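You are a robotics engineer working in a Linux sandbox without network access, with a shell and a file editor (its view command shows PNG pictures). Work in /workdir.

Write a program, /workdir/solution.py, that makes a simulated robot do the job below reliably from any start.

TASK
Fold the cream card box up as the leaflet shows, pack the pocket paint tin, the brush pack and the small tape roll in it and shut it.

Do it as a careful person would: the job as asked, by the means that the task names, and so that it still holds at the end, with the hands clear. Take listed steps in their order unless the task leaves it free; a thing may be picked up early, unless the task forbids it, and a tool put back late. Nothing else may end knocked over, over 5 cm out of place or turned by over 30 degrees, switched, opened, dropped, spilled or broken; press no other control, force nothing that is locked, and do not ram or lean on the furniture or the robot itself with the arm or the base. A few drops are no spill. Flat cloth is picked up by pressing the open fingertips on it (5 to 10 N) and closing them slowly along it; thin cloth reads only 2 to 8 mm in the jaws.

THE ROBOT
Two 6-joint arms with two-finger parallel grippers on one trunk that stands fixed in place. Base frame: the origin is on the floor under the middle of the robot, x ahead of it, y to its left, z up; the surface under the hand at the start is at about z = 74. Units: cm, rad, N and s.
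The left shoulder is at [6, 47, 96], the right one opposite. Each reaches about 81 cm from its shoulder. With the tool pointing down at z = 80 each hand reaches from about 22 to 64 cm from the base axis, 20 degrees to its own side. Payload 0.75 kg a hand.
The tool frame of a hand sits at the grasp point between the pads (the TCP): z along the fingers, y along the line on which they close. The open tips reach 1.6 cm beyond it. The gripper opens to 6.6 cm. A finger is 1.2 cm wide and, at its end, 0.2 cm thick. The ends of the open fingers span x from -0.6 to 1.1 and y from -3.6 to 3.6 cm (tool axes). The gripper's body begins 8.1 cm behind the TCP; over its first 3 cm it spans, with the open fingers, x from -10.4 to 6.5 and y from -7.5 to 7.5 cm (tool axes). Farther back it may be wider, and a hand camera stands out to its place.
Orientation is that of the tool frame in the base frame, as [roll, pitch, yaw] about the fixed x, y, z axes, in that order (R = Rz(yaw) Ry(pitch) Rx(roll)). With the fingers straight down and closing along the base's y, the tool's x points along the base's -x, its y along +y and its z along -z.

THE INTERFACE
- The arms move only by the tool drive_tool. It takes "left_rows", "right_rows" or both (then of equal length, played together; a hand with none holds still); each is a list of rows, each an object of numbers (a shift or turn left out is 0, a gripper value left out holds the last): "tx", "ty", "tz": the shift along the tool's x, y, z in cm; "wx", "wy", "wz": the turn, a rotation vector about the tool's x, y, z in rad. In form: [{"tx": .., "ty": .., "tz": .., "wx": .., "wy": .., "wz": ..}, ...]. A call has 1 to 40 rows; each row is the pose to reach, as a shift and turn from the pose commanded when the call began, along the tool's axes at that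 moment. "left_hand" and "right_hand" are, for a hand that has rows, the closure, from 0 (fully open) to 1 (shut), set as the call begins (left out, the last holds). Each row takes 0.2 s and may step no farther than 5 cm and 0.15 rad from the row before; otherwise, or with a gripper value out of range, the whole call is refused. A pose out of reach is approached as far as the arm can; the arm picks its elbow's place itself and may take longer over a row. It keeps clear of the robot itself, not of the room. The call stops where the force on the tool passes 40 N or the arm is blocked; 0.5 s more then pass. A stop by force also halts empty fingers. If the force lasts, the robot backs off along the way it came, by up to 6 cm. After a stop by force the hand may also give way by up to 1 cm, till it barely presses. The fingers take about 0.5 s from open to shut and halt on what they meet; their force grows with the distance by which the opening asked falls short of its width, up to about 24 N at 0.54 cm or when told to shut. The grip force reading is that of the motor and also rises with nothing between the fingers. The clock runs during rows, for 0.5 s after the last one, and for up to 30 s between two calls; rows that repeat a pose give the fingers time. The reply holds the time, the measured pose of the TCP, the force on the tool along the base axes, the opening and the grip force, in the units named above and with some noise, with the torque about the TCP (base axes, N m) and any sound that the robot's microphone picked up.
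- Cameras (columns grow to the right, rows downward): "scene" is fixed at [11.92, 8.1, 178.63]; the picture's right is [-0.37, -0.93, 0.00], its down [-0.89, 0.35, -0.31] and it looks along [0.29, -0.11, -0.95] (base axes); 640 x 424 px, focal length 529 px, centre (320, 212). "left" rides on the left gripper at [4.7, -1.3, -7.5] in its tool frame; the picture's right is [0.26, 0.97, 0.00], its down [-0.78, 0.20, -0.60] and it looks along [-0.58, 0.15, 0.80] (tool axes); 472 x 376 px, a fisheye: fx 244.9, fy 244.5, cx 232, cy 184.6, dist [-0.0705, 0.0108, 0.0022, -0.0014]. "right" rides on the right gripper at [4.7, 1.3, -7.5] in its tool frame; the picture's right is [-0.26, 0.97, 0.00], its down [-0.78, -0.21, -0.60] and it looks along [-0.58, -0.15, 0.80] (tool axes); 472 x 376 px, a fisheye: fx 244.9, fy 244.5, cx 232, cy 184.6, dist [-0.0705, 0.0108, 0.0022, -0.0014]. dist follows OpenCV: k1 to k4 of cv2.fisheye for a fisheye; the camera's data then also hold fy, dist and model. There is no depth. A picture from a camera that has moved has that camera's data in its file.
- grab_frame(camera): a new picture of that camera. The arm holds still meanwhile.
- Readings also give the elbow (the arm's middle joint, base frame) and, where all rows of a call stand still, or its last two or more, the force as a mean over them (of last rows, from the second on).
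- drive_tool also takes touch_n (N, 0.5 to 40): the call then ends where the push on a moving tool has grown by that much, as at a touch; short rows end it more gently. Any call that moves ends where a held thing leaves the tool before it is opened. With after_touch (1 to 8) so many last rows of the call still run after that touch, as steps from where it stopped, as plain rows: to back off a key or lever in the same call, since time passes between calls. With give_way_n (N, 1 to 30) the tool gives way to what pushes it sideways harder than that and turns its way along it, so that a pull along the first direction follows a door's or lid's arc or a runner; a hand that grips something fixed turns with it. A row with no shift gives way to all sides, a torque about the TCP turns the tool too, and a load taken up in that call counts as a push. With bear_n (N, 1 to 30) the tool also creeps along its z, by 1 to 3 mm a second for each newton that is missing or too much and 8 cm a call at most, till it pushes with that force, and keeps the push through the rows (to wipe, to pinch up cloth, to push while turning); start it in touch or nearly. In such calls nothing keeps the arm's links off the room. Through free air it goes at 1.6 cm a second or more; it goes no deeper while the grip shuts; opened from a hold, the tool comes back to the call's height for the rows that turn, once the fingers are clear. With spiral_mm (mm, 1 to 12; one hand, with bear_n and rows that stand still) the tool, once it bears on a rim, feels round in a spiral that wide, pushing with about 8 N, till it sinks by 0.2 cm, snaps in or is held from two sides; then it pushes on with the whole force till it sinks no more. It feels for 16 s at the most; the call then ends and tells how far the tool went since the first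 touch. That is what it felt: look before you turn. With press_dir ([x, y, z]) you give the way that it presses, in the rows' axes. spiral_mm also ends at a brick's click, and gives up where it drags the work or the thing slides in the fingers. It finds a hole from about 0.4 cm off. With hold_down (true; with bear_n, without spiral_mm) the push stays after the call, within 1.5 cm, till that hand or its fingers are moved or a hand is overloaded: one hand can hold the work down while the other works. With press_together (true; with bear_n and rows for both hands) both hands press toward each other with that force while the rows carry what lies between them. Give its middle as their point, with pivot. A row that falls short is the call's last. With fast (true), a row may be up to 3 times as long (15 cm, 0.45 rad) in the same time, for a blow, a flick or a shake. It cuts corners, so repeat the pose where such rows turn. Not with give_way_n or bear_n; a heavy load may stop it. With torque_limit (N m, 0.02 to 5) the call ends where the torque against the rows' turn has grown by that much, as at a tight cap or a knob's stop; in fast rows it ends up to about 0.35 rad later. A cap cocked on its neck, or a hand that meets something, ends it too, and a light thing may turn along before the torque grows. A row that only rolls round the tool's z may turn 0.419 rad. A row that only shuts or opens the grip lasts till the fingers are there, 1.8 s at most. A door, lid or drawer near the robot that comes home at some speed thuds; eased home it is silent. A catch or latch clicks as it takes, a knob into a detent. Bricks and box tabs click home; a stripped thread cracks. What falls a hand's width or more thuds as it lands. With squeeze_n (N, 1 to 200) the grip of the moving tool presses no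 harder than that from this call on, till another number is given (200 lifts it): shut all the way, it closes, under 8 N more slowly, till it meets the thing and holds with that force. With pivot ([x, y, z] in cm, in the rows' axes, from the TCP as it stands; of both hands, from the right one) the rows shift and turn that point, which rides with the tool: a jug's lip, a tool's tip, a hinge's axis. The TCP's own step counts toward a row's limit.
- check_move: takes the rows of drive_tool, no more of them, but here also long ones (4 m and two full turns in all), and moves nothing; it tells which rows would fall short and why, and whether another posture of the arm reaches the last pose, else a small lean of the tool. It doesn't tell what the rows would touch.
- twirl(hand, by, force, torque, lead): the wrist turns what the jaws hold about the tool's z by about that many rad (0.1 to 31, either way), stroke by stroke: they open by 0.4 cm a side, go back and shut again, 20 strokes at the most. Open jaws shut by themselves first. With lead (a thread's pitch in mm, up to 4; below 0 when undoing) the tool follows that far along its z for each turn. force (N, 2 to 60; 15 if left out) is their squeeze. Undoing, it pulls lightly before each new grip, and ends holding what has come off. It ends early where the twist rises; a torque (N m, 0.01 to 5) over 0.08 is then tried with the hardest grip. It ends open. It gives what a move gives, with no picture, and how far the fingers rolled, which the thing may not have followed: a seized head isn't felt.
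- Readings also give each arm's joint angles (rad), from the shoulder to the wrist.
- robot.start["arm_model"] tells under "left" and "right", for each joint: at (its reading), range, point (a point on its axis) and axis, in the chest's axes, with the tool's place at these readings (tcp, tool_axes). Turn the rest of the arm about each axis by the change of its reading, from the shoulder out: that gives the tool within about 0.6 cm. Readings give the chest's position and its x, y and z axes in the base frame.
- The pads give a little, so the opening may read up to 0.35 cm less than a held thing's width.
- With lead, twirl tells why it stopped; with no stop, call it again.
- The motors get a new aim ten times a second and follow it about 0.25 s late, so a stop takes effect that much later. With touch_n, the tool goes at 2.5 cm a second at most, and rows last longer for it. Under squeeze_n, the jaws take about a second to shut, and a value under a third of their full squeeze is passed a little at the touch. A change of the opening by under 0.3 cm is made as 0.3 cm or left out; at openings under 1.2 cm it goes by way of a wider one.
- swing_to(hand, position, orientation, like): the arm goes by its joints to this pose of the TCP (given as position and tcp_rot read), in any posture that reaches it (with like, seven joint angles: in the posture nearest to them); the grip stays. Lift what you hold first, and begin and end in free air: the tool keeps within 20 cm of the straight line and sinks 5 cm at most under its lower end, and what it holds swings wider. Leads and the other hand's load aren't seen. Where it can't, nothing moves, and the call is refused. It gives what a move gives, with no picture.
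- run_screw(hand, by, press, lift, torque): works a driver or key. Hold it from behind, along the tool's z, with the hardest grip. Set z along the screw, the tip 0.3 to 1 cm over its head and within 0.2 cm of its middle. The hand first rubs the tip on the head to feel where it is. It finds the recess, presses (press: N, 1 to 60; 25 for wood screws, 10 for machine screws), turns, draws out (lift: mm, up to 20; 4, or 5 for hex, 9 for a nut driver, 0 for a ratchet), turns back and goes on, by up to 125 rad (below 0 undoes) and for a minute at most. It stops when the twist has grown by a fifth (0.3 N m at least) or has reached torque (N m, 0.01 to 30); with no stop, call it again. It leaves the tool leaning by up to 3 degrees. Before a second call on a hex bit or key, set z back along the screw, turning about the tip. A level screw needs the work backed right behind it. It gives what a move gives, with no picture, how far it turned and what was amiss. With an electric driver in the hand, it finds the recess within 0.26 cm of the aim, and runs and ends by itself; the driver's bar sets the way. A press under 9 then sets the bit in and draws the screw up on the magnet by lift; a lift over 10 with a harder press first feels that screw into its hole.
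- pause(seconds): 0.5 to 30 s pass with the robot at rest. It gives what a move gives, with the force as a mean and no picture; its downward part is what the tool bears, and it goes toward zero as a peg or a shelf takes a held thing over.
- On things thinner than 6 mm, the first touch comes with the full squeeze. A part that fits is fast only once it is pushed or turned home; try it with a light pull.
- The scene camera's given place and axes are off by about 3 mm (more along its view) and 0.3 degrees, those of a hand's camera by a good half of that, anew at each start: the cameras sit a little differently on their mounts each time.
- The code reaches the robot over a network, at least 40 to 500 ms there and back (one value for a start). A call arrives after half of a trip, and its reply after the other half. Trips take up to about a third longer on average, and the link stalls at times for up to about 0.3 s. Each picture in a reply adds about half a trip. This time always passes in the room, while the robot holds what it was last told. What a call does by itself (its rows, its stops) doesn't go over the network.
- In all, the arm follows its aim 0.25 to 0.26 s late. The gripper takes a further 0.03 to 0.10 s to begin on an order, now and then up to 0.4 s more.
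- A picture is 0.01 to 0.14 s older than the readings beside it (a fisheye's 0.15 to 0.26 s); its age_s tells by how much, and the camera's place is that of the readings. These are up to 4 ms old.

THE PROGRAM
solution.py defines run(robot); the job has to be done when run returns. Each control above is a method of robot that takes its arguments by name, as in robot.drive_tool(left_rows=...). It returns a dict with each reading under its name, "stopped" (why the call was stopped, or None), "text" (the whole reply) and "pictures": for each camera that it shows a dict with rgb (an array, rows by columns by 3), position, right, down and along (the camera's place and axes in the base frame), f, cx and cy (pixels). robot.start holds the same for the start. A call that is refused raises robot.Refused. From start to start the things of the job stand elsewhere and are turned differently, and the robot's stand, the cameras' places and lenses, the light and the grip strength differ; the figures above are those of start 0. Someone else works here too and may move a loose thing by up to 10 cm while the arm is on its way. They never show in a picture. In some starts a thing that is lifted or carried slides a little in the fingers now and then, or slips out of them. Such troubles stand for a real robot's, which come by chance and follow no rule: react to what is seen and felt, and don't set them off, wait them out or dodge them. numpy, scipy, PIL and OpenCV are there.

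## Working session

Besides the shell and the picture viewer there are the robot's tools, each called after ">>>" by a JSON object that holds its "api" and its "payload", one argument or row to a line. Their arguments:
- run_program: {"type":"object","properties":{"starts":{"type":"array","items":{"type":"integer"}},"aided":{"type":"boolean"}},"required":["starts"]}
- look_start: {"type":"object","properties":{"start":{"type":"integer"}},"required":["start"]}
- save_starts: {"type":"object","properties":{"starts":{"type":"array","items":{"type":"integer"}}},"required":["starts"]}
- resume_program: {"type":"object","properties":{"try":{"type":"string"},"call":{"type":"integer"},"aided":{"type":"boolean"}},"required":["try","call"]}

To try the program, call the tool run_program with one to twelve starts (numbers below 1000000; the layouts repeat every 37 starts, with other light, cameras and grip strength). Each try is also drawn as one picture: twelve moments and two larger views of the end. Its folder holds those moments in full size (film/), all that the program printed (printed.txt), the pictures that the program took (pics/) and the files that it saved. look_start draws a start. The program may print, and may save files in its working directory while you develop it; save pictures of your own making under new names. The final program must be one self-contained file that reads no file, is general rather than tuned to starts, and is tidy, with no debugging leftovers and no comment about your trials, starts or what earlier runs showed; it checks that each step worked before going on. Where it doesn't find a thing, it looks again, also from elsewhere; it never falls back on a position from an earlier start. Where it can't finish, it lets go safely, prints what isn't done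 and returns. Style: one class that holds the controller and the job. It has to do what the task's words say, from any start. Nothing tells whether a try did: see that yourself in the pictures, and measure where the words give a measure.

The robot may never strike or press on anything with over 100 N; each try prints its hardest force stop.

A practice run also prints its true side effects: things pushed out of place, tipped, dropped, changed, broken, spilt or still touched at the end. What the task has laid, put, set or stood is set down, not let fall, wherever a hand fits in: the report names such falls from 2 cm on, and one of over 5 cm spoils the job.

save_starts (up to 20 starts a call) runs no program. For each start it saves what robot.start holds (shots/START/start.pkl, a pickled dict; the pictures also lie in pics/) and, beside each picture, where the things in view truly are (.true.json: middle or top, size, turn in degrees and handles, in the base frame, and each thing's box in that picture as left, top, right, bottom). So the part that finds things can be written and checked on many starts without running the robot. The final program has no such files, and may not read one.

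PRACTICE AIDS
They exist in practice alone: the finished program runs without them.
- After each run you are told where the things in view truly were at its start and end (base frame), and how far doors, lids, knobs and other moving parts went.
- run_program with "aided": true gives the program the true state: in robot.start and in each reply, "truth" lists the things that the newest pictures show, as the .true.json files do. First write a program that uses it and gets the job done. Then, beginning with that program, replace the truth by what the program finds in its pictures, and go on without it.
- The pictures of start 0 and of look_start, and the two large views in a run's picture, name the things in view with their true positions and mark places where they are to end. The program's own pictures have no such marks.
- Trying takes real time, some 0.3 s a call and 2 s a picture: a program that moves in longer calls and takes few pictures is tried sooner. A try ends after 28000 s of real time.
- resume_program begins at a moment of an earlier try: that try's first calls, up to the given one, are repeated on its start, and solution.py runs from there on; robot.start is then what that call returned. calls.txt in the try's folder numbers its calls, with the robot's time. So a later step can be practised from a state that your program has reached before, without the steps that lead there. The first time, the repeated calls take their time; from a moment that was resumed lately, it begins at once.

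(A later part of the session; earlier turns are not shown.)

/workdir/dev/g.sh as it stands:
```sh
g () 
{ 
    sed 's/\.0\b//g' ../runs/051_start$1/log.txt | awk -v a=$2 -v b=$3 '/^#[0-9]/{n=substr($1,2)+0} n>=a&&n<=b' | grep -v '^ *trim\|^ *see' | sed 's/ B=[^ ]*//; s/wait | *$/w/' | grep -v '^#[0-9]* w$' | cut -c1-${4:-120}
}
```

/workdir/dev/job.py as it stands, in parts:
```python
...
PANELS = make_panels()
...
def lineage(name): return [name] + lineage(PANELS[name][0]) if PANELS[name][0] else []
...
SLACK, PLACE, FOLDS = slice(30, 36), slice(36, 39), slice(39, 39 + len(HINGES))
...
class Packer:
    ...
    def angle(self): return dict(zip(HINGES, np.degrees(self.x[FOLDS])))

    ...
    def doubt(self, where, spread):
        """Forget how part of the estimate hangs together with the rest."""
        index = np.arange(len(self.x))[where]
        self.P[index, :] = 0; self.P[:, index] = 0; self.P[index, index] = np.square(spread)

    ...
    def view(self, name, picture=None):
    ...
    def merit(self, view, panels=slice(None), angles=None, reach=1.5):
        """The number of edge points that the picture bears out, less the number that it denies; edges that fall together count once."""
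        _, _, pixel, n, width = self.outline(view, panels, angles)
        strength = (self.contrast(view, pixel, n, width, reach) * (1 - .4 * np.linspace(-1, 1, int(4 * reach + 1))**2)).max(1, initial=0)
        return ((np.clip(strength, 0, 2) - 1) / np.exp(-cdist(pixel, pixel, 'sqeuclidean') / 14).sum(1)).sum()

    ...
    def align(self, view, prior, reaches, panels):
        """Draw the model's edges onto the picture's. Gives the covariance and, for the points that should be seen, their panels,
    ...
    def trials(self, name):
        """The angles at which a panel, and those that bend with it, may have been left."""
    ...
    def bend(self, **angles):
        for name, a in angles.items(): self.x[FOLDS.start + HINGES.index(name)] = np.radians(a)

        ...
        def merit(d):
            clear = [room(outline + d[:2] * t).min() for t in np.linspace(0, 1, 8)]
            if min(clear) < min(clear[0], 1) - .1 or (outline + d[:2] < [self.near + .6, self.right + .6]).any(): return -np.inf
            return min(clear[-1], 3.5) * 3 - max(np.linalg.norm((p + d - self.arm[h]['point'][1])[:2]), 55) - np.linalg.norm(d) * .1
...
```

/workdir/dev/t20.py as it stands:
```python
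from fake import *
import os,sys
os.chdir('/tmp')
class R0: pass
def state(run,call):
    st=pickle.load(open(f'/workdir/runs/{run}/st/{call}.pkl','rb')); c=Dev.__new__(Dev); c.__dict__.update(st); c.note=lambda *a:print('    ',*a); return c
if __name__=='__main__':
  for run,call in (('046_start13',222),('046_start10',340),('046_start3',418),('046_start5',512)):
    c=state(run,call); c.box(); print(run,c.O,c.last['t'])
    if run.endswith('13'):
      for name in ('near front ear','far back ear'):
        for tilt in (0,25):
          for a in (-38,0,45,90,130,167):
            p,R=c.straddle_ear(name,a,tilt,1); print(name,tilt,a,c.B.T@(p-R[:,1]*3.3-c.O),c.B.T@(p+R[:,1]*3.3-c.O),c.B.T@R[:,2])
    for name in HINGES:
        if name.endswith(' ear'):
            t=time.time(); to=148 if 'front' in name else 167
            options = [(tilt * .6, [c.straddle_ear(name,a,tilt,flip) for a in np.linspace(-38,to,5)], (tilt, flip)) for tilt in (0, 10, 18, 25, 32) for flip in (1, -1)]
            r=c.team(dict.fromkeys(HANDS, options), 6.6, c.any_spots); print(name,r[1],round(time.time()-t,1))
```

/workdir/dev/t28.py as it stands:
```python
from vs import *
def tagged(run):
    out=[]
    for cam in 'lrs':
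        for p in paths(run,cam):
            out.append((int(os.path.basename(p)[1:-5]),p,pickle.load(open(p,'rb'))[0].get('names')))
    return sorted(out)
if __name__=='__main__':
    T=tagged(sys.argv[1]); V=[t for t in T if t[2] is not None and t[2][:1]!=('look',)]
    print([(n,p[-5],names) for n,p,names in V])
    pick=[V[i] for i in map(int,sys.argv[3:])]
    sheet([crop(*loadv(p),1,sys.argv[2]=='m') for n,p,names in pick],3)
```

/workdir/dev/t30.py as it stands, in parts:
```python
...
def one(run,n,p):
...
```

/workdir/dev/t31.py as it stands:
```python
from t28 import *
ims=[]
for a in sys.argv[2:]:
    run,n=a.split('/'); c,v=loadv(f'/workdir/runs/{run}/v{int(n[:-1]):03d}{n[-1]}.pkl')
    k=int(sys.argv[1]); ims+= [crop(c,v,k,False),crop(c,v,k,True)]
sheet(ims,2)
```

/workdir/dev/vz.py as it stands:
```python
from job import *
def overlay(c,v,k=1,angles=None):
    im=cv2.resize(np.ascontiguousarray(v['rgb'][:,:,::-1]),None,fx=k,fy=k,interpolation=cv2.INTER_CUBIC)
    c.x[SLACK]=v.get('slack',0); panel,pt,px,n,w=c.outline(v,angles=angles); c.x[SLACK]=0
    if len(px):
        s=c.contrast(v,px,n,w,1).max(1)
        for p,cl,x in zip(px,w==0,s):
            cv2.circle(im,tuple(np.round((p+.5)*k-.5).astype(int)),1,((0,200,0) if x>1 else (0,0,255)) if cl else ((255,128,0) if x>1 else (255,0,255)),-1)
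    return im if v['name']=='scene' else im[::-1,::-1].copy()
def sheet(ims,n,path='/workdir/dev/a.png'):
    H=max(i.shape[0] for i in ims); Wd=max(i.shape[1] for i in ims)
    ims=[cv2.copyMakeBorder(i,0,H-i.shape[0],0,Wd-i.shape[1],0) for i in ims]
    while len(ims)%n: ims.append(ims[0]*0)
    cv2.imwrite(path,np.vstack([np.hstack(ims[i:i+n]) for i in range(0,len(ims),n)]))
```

View /workdir/dev/a.png

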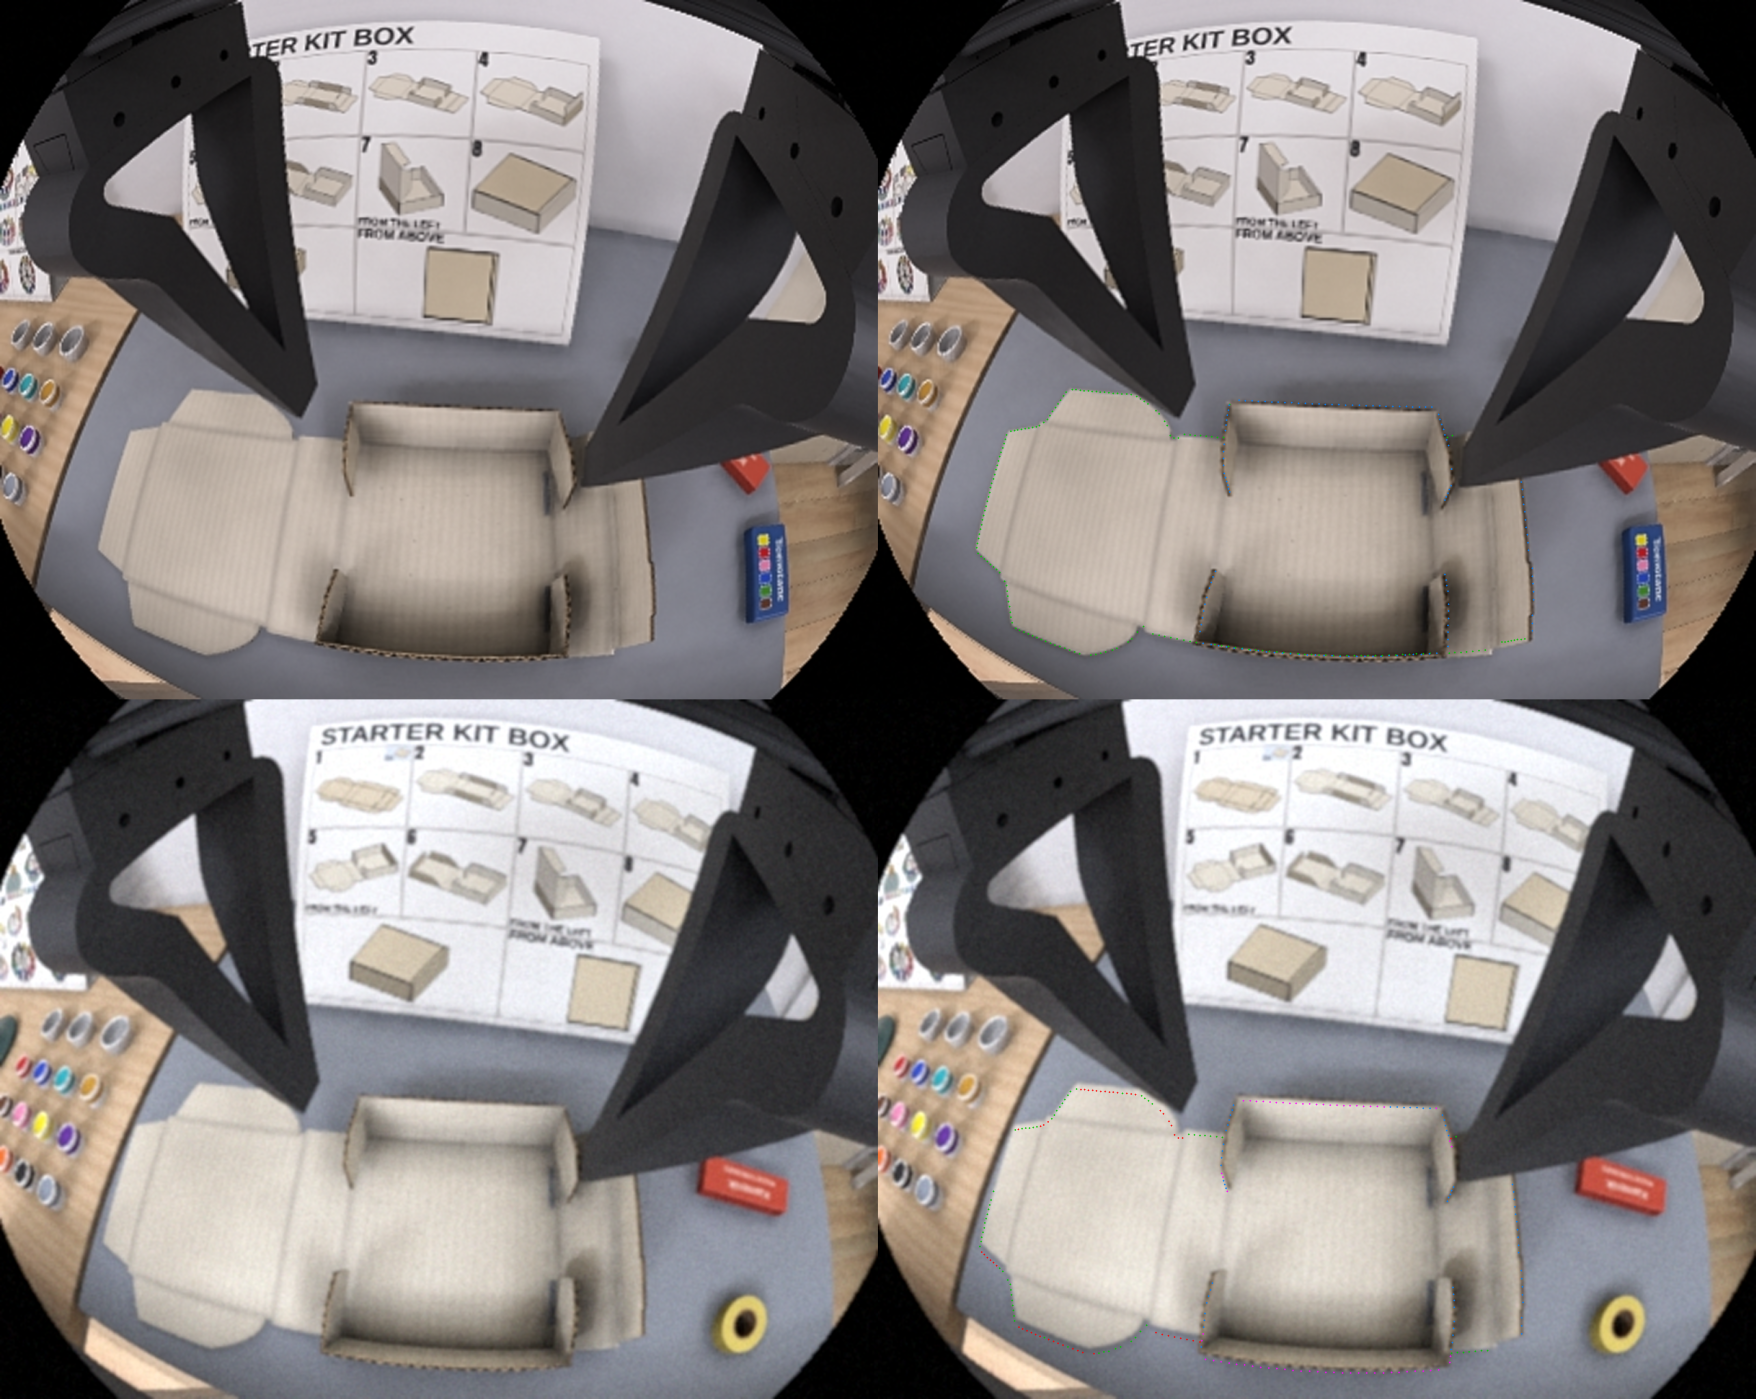

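```bash
cd /workdir/dev; cat > t41.py <<'EOF'
from t30 import *
import job
log=[]
def read_hinge(self, view, name):
    own = np.array([n == name or name in lineage(n) and not n.endswith(' ear') for n in PANELS])
    self.x[SLACK], angle, peaks, fits, trials = view['slack'], self.angle, [], [], self.trials(name)
    def surprise(t): return min(sum(abs(t[n] - angle[n]) for n in t) / 10, 3)
    for trial in sorted(trials, key=lambda t: surprise(t) - self.merit(view, own, angle | t, 1.5 + (len(t) > 1))):
        if len(peaks) < 3 * len(trials[0]) and all(max(abs(trial[n] - p.get(n, 90)) for n in trial) > 7 for p in peaks): peaks.append(trial)
    before = self.x.copy(); self.doubt(FOLDS, .04 * own[1:]); out=[]
    for peak in peaks:
        self.x = before.copy(); self.bend(**peak)
        self.align(view, self.x.copy(), (3, 3), own)
        fits.append((self.merit(view) - surprise(peak), self.x[FOLDS])); a=self.angle
        out.append((fits[-1][0]+surprise(peak),'/'.join('%.0f'%x for x in ([a['front'],a['rim']+a['inner']] if name=='front' else [a[n] for n in peak]))))
    out.sort(reverse=True)
    if name==sys.argv[1]: log.append(' '.join(f'{s}:{m-out[0][0]:.0f}' for m,s in out[:6]))
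    self.x = before; self.x[FOLDS], self.x[SLACK] = max(fits, key=lambda f: f[0])[1], 0
job.Packer.read_hinge=read_hinge
for a in sys.argv[2:]:
    run,n=a.split('/'); p=glob.glob(f'/workdir/runs/051_start{run}/v{int(n):03d}*.pkl')[0]
    r=one('051_start'+run,int(n),p); print(r[2][5:110],'\n      ',*log); log.clear()
EOF
python3 t41.py front 1/422 1/440 1/450 1/471 7/485 10/556 10/595 18/456 16/413 2/685 7/754 10/700
```

```text
1 422l [-0.01 -0.03 -0.68] 114/128 261/276 fr=51+2 in=36-5 N=77+0 F=77-1 1.4s 
       53/35:0 60/22:-2 46/44:-2 37/57:-4 29/67:-4 16/77:-4
1 440l [-0.14  0.01 -0.62] 121/123 258/299 fr=50+9 in=36-18 N=92+3 F=77-1 1.4s 
       60/21:0 47/42:-1 37/56:-6 27/68:-7 16/77:-8 52/30:-19
1 450l [-0.5   0.13 -0.99] 137/159 258/301 fr=50-37 rim=1+9 in=36+34 N=92+4 F=77-2 1.7s 
       14/83:0 29/67:-0 37/57:-1 15/76:-1 46/45:-2 52/35:-3
1 471l [ 0.06 -0.02  0.09] 145/160 274/303 fr=50+1 in=36-4 N=92+2 F=92+0 1.3s 
       50/35:0 44/46:-2 27/68:-6 16/78:-6 54/25:-23 15/20:-24
7 485l [ 0.34 -0.65 -0.17] 96/102 220/235 fr=51+1 in=45-4 N=81+1 F=77-0 1.3s 
       52/45:0 37/66:-0 15/90:-1 46/54:-1 60/31:-1 27/78:-2
10 556l [-0.47  0.13 -0.43] 63/70 169/186 fr=51-9 rim=1+5 in=45+8 N=78+0 F=76-1 1.2s 
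       35/68:0 15/89:-0 48/49:-1 55/39:-1 27/78:-1 42/59:-1
10 595l [-0.39  0.12 -0.19] 64/67 162/190 fr=46-2 N=92+3 F=92-0 1.2s 
       59/25:0 51/39:-0 45/48:-1 37/57:-1 14/83:-2 29/67:-2
18 456l [ 0.06 -0.17  0.2 ] 96/104 228/247 fr=51+6 in=36-7 N=77+0 F=78+0 1.3s 
       58/31:0 53/40:-2 42/55:-3 36/64:-4 29/72:-5 15/85:-6
16 413l [ 0.41 -0.16 -0.68] 90/103 207/269 fr=50-0 N=78+17 nf=89-4 F=77-0 1.3s 
       49/50:0 43/60:-0 36/69:-1 28/79:-1 55/41:-1 60/31:-3
2 685l [0.5  0.19 0.26] 109/118 239/268 fr=7+8 rim=1+9 in=79-14 N=78+1 F=79-1 1.3s 
       15/76:0 27/65:-2 43/47:-3 36/55:-4 50/36:-4 56/27:-5
7 754l [ 0.51 -0.7   0.29] 117/128 239/291 fr=52+1 rim=23+6 N=92+2 F=92+2 1.3s 
       53/109:0 50/117:-5 49/111:-8 57/100:-10 52/96:-30 55/66:-36
10 700l [-0.41 -0.06  0.14] 61/68 203/229 fr=52-2 rim=19+10 in=82-5 N=92+3 F=92-1 1.2s 
       48/107:0 55/99:-1 42/115:-4 51/121:-18 52/60:-33 51/71:-35
```

```bash
cd /workdir/runs; for d in 051_start3 051_start18 051_start1; do echo $d; sed -n '/##### shut_lid/,$p' $d/log.txt | sed 's/\.0\b//g' | grep -A3 "pic " | grep -v "^--\|^#[0-9]* [lrSw]\|STATE" | sed 's/ spread [0-9.]*//; s/ |.*//' | tr -s ' ' | tr '\n' ' ' | sed 's/#/\n#/g' | cut -c1-130 | head -24; echo; done; cd ../dev; source g.sh; g 3 1099 1135 130 | grep -v "pic\|STATE"
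```

```text
051_start3

#1042 pic right  see right 122 153 7   vis look [0.5 0.3 0.1]  
#1043 r -0.1,-11.8,10.5 e0.2,-0,0 F2,0,4 g0 
#1076 pic right  see right 11 11 7 OPEN  see right 14 105 1 DENIED  BACK OFF the box is not where it was 
#1082 pic right  see right 47 70 7   see right 224 315 1   vis survey [ 0.6 0.2 -0.2] bk=46-20 lid=29+19 WRONG 
#1085 pic right  see right 104 130 7   vis look [0.7 0.4 0.2]  
#1086 r -0.2,-12.1,10.6 e-0,-0.1,0.1 F8,3,-6 g0 
#1101 pic right  see right 10 10 7 OPEN  see right 1 86 1 DENIED  vis look [0.7 0.6 1.2] lid=56-1 flap=66-0  
#1114 pic right  see right 43 93 7 OPEN  see right 40 88 1 OPEN  vis look [0.6 0.3 0.2] flap=92+0  
#1126 pic left  see left 105 113 1   see left 106 164 1  
#1127 l -2.6,12.7,24.7 e0.3,-0.1,-0.2 F-8,11,-5 g6.6 
#1129 pic left  see left 60 69 1   see left 68 131 1 OPEN  see left 58 67 1  

051_start18

#838 pic right  see right 131 152 2   vis look [-0.2 0.1 0.2] flap=68-8  
#839 r -0,-11.6,10.7 e0.1,-0.1,0.2 F-7,-4,1 g0 
#872 pic right  see right 8 9 7 OPEN  see right 15 102 1 DENIED  BACK OFF the box is not where it was 
#878 pic left  see left 46 72 7   see left 175 285 1   vis survey [0.3 0.1 0.2] bk=47-30 lid=29+35 F=92+7 WRONG 
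#882 pic right  see right 88 120 7   vis look [ 0. -0. 0.8] F=92+7  
#883 r 0.2,-11.7,10.5 e0,-0.1,0 F2,1,3 g0 
#898 pic right  see right 8 10 7 OPEN  see right 65 73 1   vis look [-0.3 0.1 0.2] lid=56+1 flap=61-0 F=92+7  
#911 pic right  see right 60 94 7   see right 55 100 1 OPEN  vis look [-0.3 0.8 1.2] flap=92-0 F=92+7  
#923 pic left  see left 98 115 1   see left 84 157 1 OPEN  see left 105 114 1  

051_start1

#809 pic right  see right 129 159 7   vis look [-0. 0.1 0.1] flap=64-5  
#810 r -0,-11.7,10.5 e-0.2,-0,0 F-8,-3,2 g0 
#843 pic right  see right 7 12 7 OPEN  see right 2 84 1 DENIED  BACK OFF the box is not where it was 
#849 pic right  see right 32 51 7   see right 177 265 1   vis survey [ 0.5 0. -0.5] bk=44-26 lid=19+21 WRONG 
#852 pic right  see right 56 76 7   vis look [ 0.3 0. -0.1]  
#853 r -0.3,-7.7,3 e-0.3,0.1,-0.1 F2,2,2 g4 
#860 pic right  see right 187 216 1   vis survey [ 0. -0.1 0.6]  
#863 pic right  see right 99 135 7   vis look [-0.1 0. 0.8]  
#864 r -0.1,-11.9,10.5 e-0.1,-0.1,-0 F2,-0,3 g0 
#879 pic right  see right 1 12 7 DENIED  BACK OFF the box is not where it was 
#880 l 0.2,5.9,6.9 e0.1,0.1,0.1 F7,-4,-4 g6.6 
#885 pic left  see left 33 36 7   see left 105 195 1 DENIED  see left 6 47 7 DENIED 
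#888 pic scene 
#889 l -2.9,12.7,25 e-0.1,-0.1,0.1 F-8,11,-4 g6.6 
#891 pic left  see left 15 138 1 DENIED  see left 10 27 7 OPEN 
#892 l -7.9,32.8,17.2 e0.1,-0.2,0.2 F6,-6,1 g6.6 
#894 pic scene 
#895 r -2.9,0.8,24.5 e-0,0.3,-0.3 F-7,-10,-4 g6.6 
#897 pic right  see right 13 146 1 DENIED  see right 25 29 7   see right 21 75 1 DENIED 
#900 pic scene 
#901 l -2.9,16.4,24.9 e-0,-0.3,-0 F-7,9,-3 g6.6 
#903 pic left  see left 25 35 7   see left 99 163 1   vis survey [ 4.4 4.1 -0.1] bk=45+43 lid=20+56 flap=60+30 WRONG 
#907 pic right  see right 59 76 7   vis look [0. 0.1 0.2]  

#1099  r 0,-2.8,17.9 e0,0.1,-0.3 F-9,-11,-2 g6.6 |
#1100 wait | N=91
    vis look [0.7 0.6 1.2] lid=56-1 flap=66-0 
#1102  r -0,-4,13.3 e-0,0.3,-0.3 F11,11,-1 g5.9 | lid=57
#1103  r -0,-5.1,11.7 e-0,0.3,-0.1 F8,11,-1 g5.9 | 
#1104  r 0,-5.2,11 e0,0.2,0.1 F9,8,-1 g5.5 | lid=59 flap=75
#1105  r 0.1,-5,9.8 e0.1,0.5,0.4 F8,6,-2 g5 | bk=88 lid=67 flap=85
#1106  r 0.1,-5,9.1 e0.1,0.2,0.3 F2,-0,4 g4.3 | bk=87 lid=69 flap=96
#1107  r -0,-4.8,8.6 e-0,0.2,0.3 F2,-1,4 g3.7 | bk=86 lid=73 flap=108
#1108  r -0,-4.9,7.6 e-0,0.2,0.2 F1,1,3 g3.5 | nb=93 fb=93 lid=77 flap=110
#1109  r 0.1,-5.2,6.8 e0.1,0.2,0.3 F2,-1,4 g3.5 | nb=92 fb=92 lid=81 flap=105
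#1110  r -0,-5.6,6.8 e-0,0,0.1 F-1,-2,-4 g3.5 | lid=82 flap=92
#1111  r 0,-6.2,7.1 e0,0.1,0.1 F-8,-6,1 g4.6 | 
#1112  r -0,-7.2,7.1 e-0,0.1,0 F-7,-5,2 g6.6 | bk=87
    vis look [0.6 0.3 0.2] flap=92+0 
#1115  r -0.1,-7.6,6.5 e-0.1,-0.1,-0.3 F-8,-8,3 g6.5 | lid=87 flap=91
#1116  r -0.2,-7.9,5.2 e-0.2,-0.3,-0.7 F2,2,4 g6.6 | bk=88 lid=93 flap=87
#1117  r -0.3,-8,4.7 e-0.3,-0.3,-0.1 F-5,-5,22 g6.4 | nb=90 fb=90 lid=95 flap=85
#1119  l 0.1,10.7,9.4 e-0,-0.1,-0.1 F6,-6,-3 g6.6 | fw=98
#1120  r -0,-7.7,6.2 e-0,-0,-0.1 F2,2,-4 g6.5 | 
#1121  r -0,-7.5,14.2 e-0,0.1,-0.1 F1,-1,-5 g6.5 | 
#1123 SURVEY r -8,-24.9,17.1 e0.1,0.2,0.1 F6,4,-2 g6.5 | 
#1124  l -5.3,12.8,23.9 e0.1,0,0.1 F1,-0,-5 g6.6 | 
#1127  l -2.6,12.7,24.7 e0.3,-0.1,-0.2 F-8,11,-5 g6.6 | 
    vis survey [ 0.6  0.3 -0. ] bk=88-0 flap=85+5 nb=90+7 fw=98+5 
#1130  l -9,33,17.1 e0.1,0.2,0.1 F5,-5,-1 g6.6 | 
```

```bash
cd /workdir/dev; python3 t31.py 2 051_start18/923l 051_start3/1129l; cat vs.py | head -40
```

```text
"""saved views with truth"""
from t20 import *
from vz import *
import glob
def loadv(path):
    run,f=path.split('/')[-2:]; n=int(f[1:-5]); v,x,P,true=pickle.load(open(path,'rb'))
    c=state(run,n); c.x,c.P,c.true=x.copy(),P.copy(),true; c.note=lambda *a:None
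    for k,d in dict(mishaps=0,firm=False).items(): c.__dict__.setdefault(k,d)
    robot=v['robot']; v=Packer.view(c,v['name'],v); v['robot']=robot
    c.box(); return c,v
def paths(run,cam): return sorted(glob.glob(f'/workdir/runs/{run}/v*{cam}.pkl'),key=lambda p:int(os.path.basename(p)[1:-5]))
def crop(c,v,k=3,marks=True,size=(170,130)):
    im=overlay(c,v,k) if marks else cv2.resize(np.ascontiguousarray(v['rgb'][:,:,::-1]),None,fx=k,fy=k,interpolation=cv2.INTER_CUBIC)
    if v['name']!='scene': return im if marks else im[::-1,::-1].copy()
    p=c.project(v,c.eye(v),c.at(0,5,2))*k
    return cv2.getRectSubPix(im,(size[0]*k,size[1]*k),tuple(map(float,p)))
if __name__=='__main__':
    ims=[]
    for a in sys.argv[2:]:
        run,n=a.split('/'); c,v=loadv(min(paths('049_start'+run,n[-1]),key=lambda p:abs(int(os.path.basename(p)[1:-5])-int(n[:-1]))))
        ims.append(crop(c,v,2 if n[-1]=='s' else 1,sys.argv[1]=='m',(260,200)))
    sheet(ims,3)
```

View /workdir/dev/a.png

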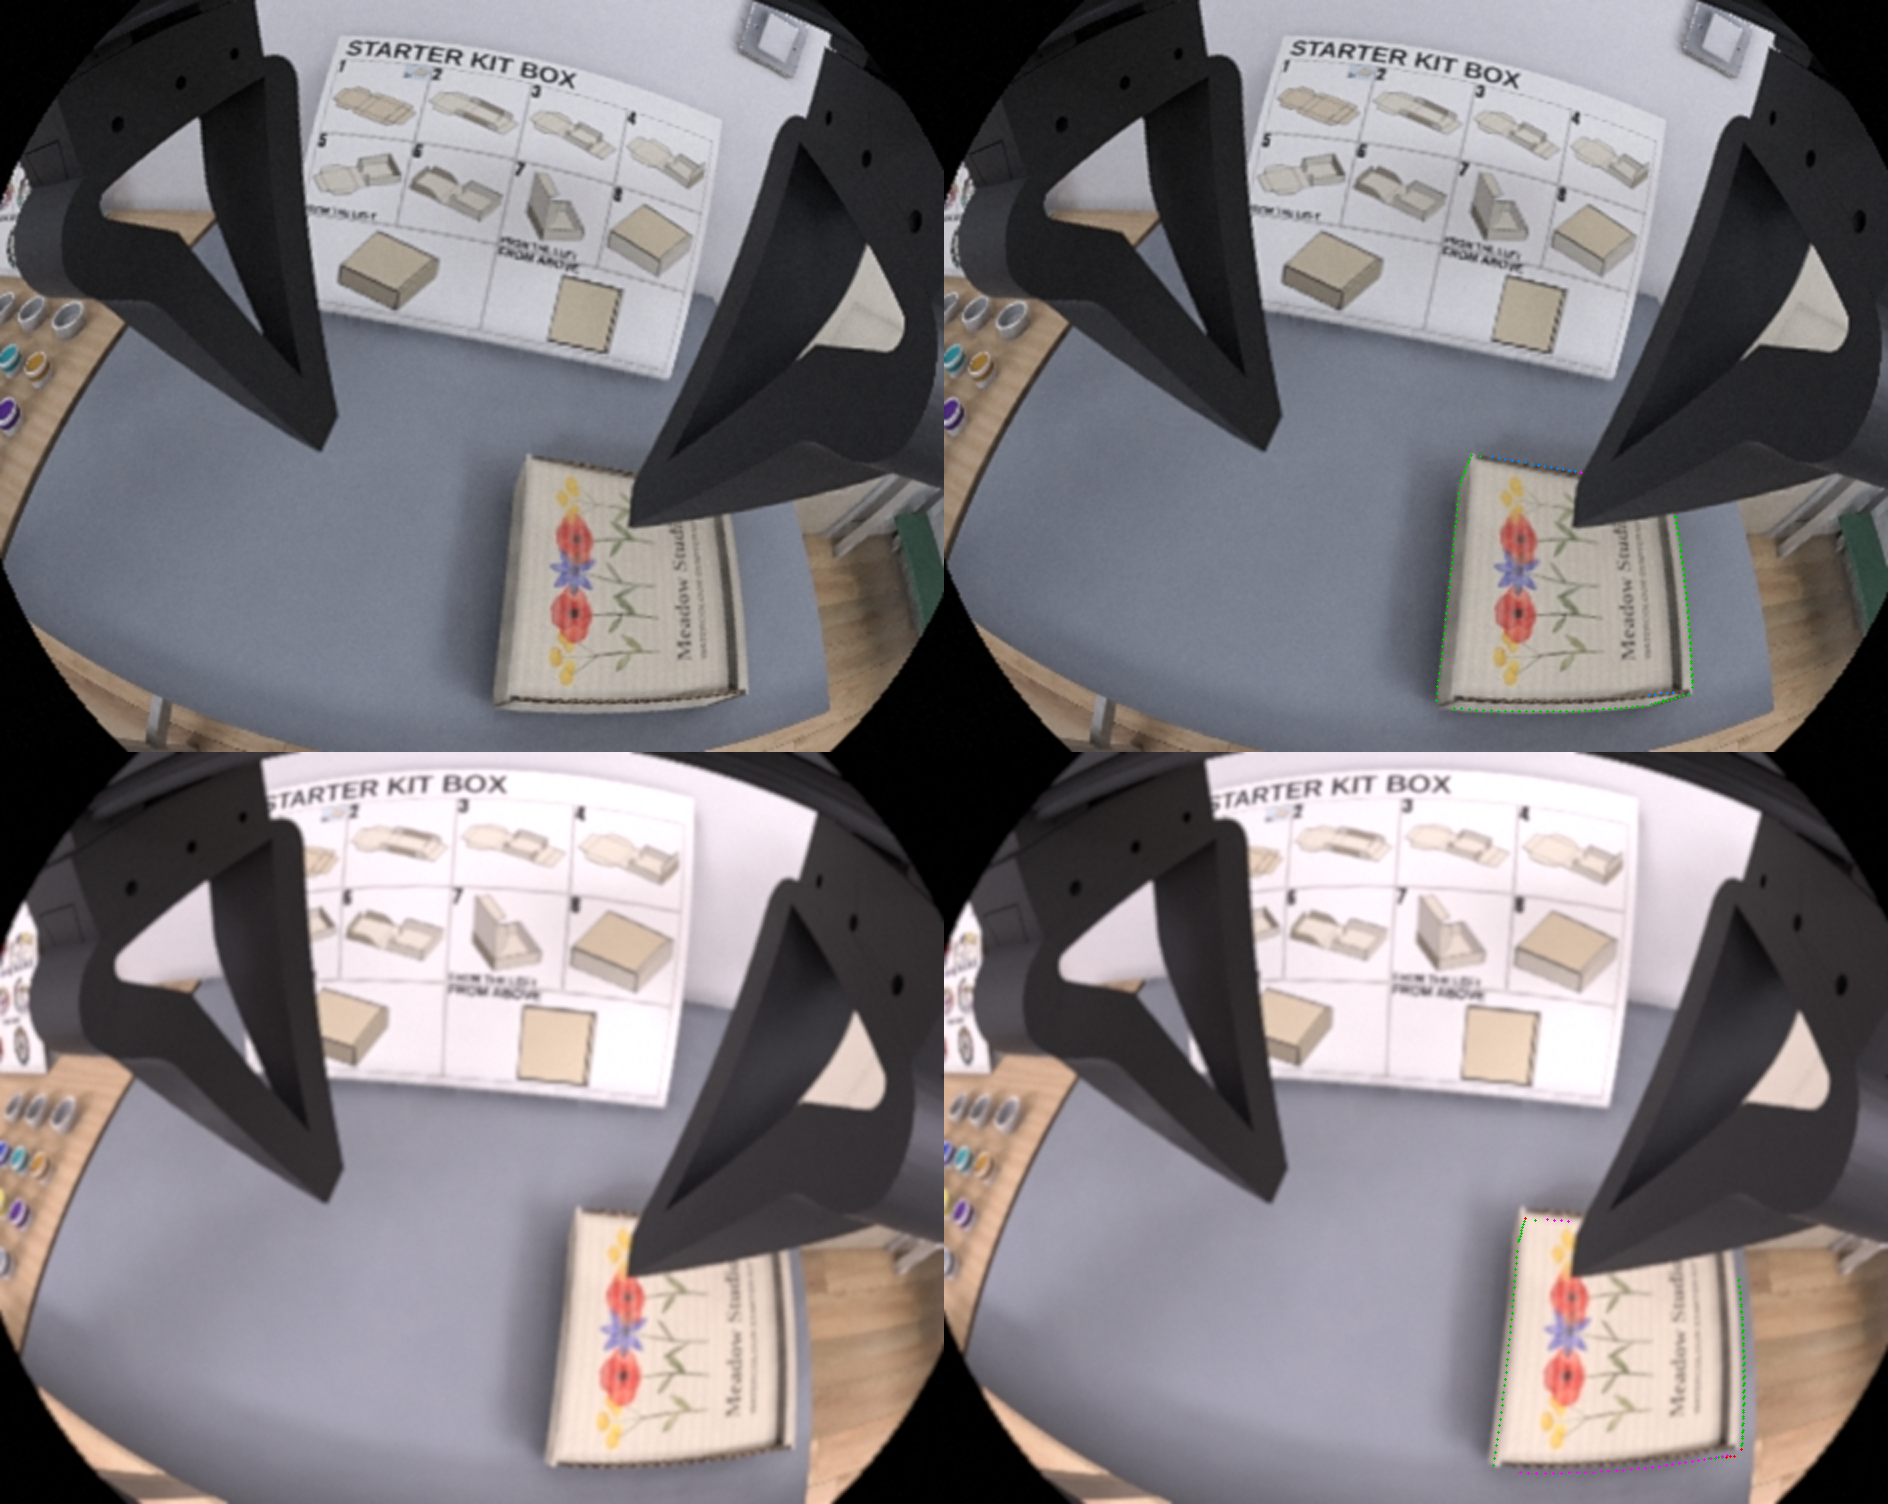

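```bash
cd /workdir/dev; python3 t41.py back 18/923 3/1126 3/1129 3/1082 18/878 1/849 1/885 1/891 1/897 1/903
```

```text
18 923l [0.05 1.42 0.19] 101/118 115/182 bk=88-2 flap=85+5 1.2s 
       85/95/90:0 87/87/90:-0 40/50/64:-16 68/29/64:-20 48/40/64:-20 49/65/64:-24
3 1126l [0.55 0.68 0.21] 111/118 154/190 bk=88+0 lid=95-7 flap=85+5 nw=97+4 fw=98+5 1.2s 
       86/87/90:0 85/95/90:-2 56/30/64:-30 44/65/64:-38 40/50/64:-38 68/55/64:-40
3 1129l [0.69 0.52 0.04] 104/126 99/147 bk=88+0 lid=95-6 flap=85+5 nw=97+4 fw=98+5 1.5s 
       88/88/90:0 88/81/90:-1 36/55/64:-27 64/40/64:-41 68/65/64:-42 48/65/64:-42
3 1082r [0.84 0.18 0.25] 56/72 200/313 bk=46-28 lid=29+26 nw=98+4 F=92+4 fw=99+5 1.6s 
       16/55/64:0 24/50/65:-2 36/40/64:-12 32/29/64:-23 24/40/64:-24 16/45/64:-25
18 878l [0.41 0.16 0.54] 62/75 183/283 bk=47-30 lid=29+35 N=92-4 F=92+6 1.5s 
       16/65/60:0 68/15/61:-32 86/88/90:-32 28/60/61:-33 68/24/61:-34 85/95/90:-34
1 849r [ 0.52 -0.15 -0.47] 39/52 189/280 bk=44-27 lid=19+22 F=92+5 1.6s 
       17/40/58:0 21/21/59:-13 16/30/59:-14 20/1/59:-14 15/9/59:-15 28/10/59:-17
1 885l NO [-0.34 -0.48 -1.34] 22/23 94/150 bk=45+44 lid=20+35 1.5s 
       89/80/90:0 87/88/90:-15 40/65/57:-44 40/35/57:-45 52/45/57:-46 20/65/57:-52
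1 891l [ 0.61 -2.28 -0.88] 21/28 43/78 bk=45+27 lid=20+36 1.6s 
       70/45/57:0 70/55/57:-1 70/65/57:-4 89/88/90:-7 40/15/57:-8 32/25/57:-9
1 897r [-0.38 -0.16  0.59] 147/192 bk=45+10 lid=20-11 1.2s 
       59/9/57:0 51/19/57:-6 40/30/57:-8 68/0/58:-11 88/88/90:-12 89/81/90:-15
1 903l [-1.35  1.82  0.02] 24/26 107/118 bk=45+42 lid=20+57 flap=60+30 1.4s 
       88/80/90:0 44/65/57:-30 68/55/57:-31 85/91/90:-36 68/10/57:-48 60/10/57:-55
```

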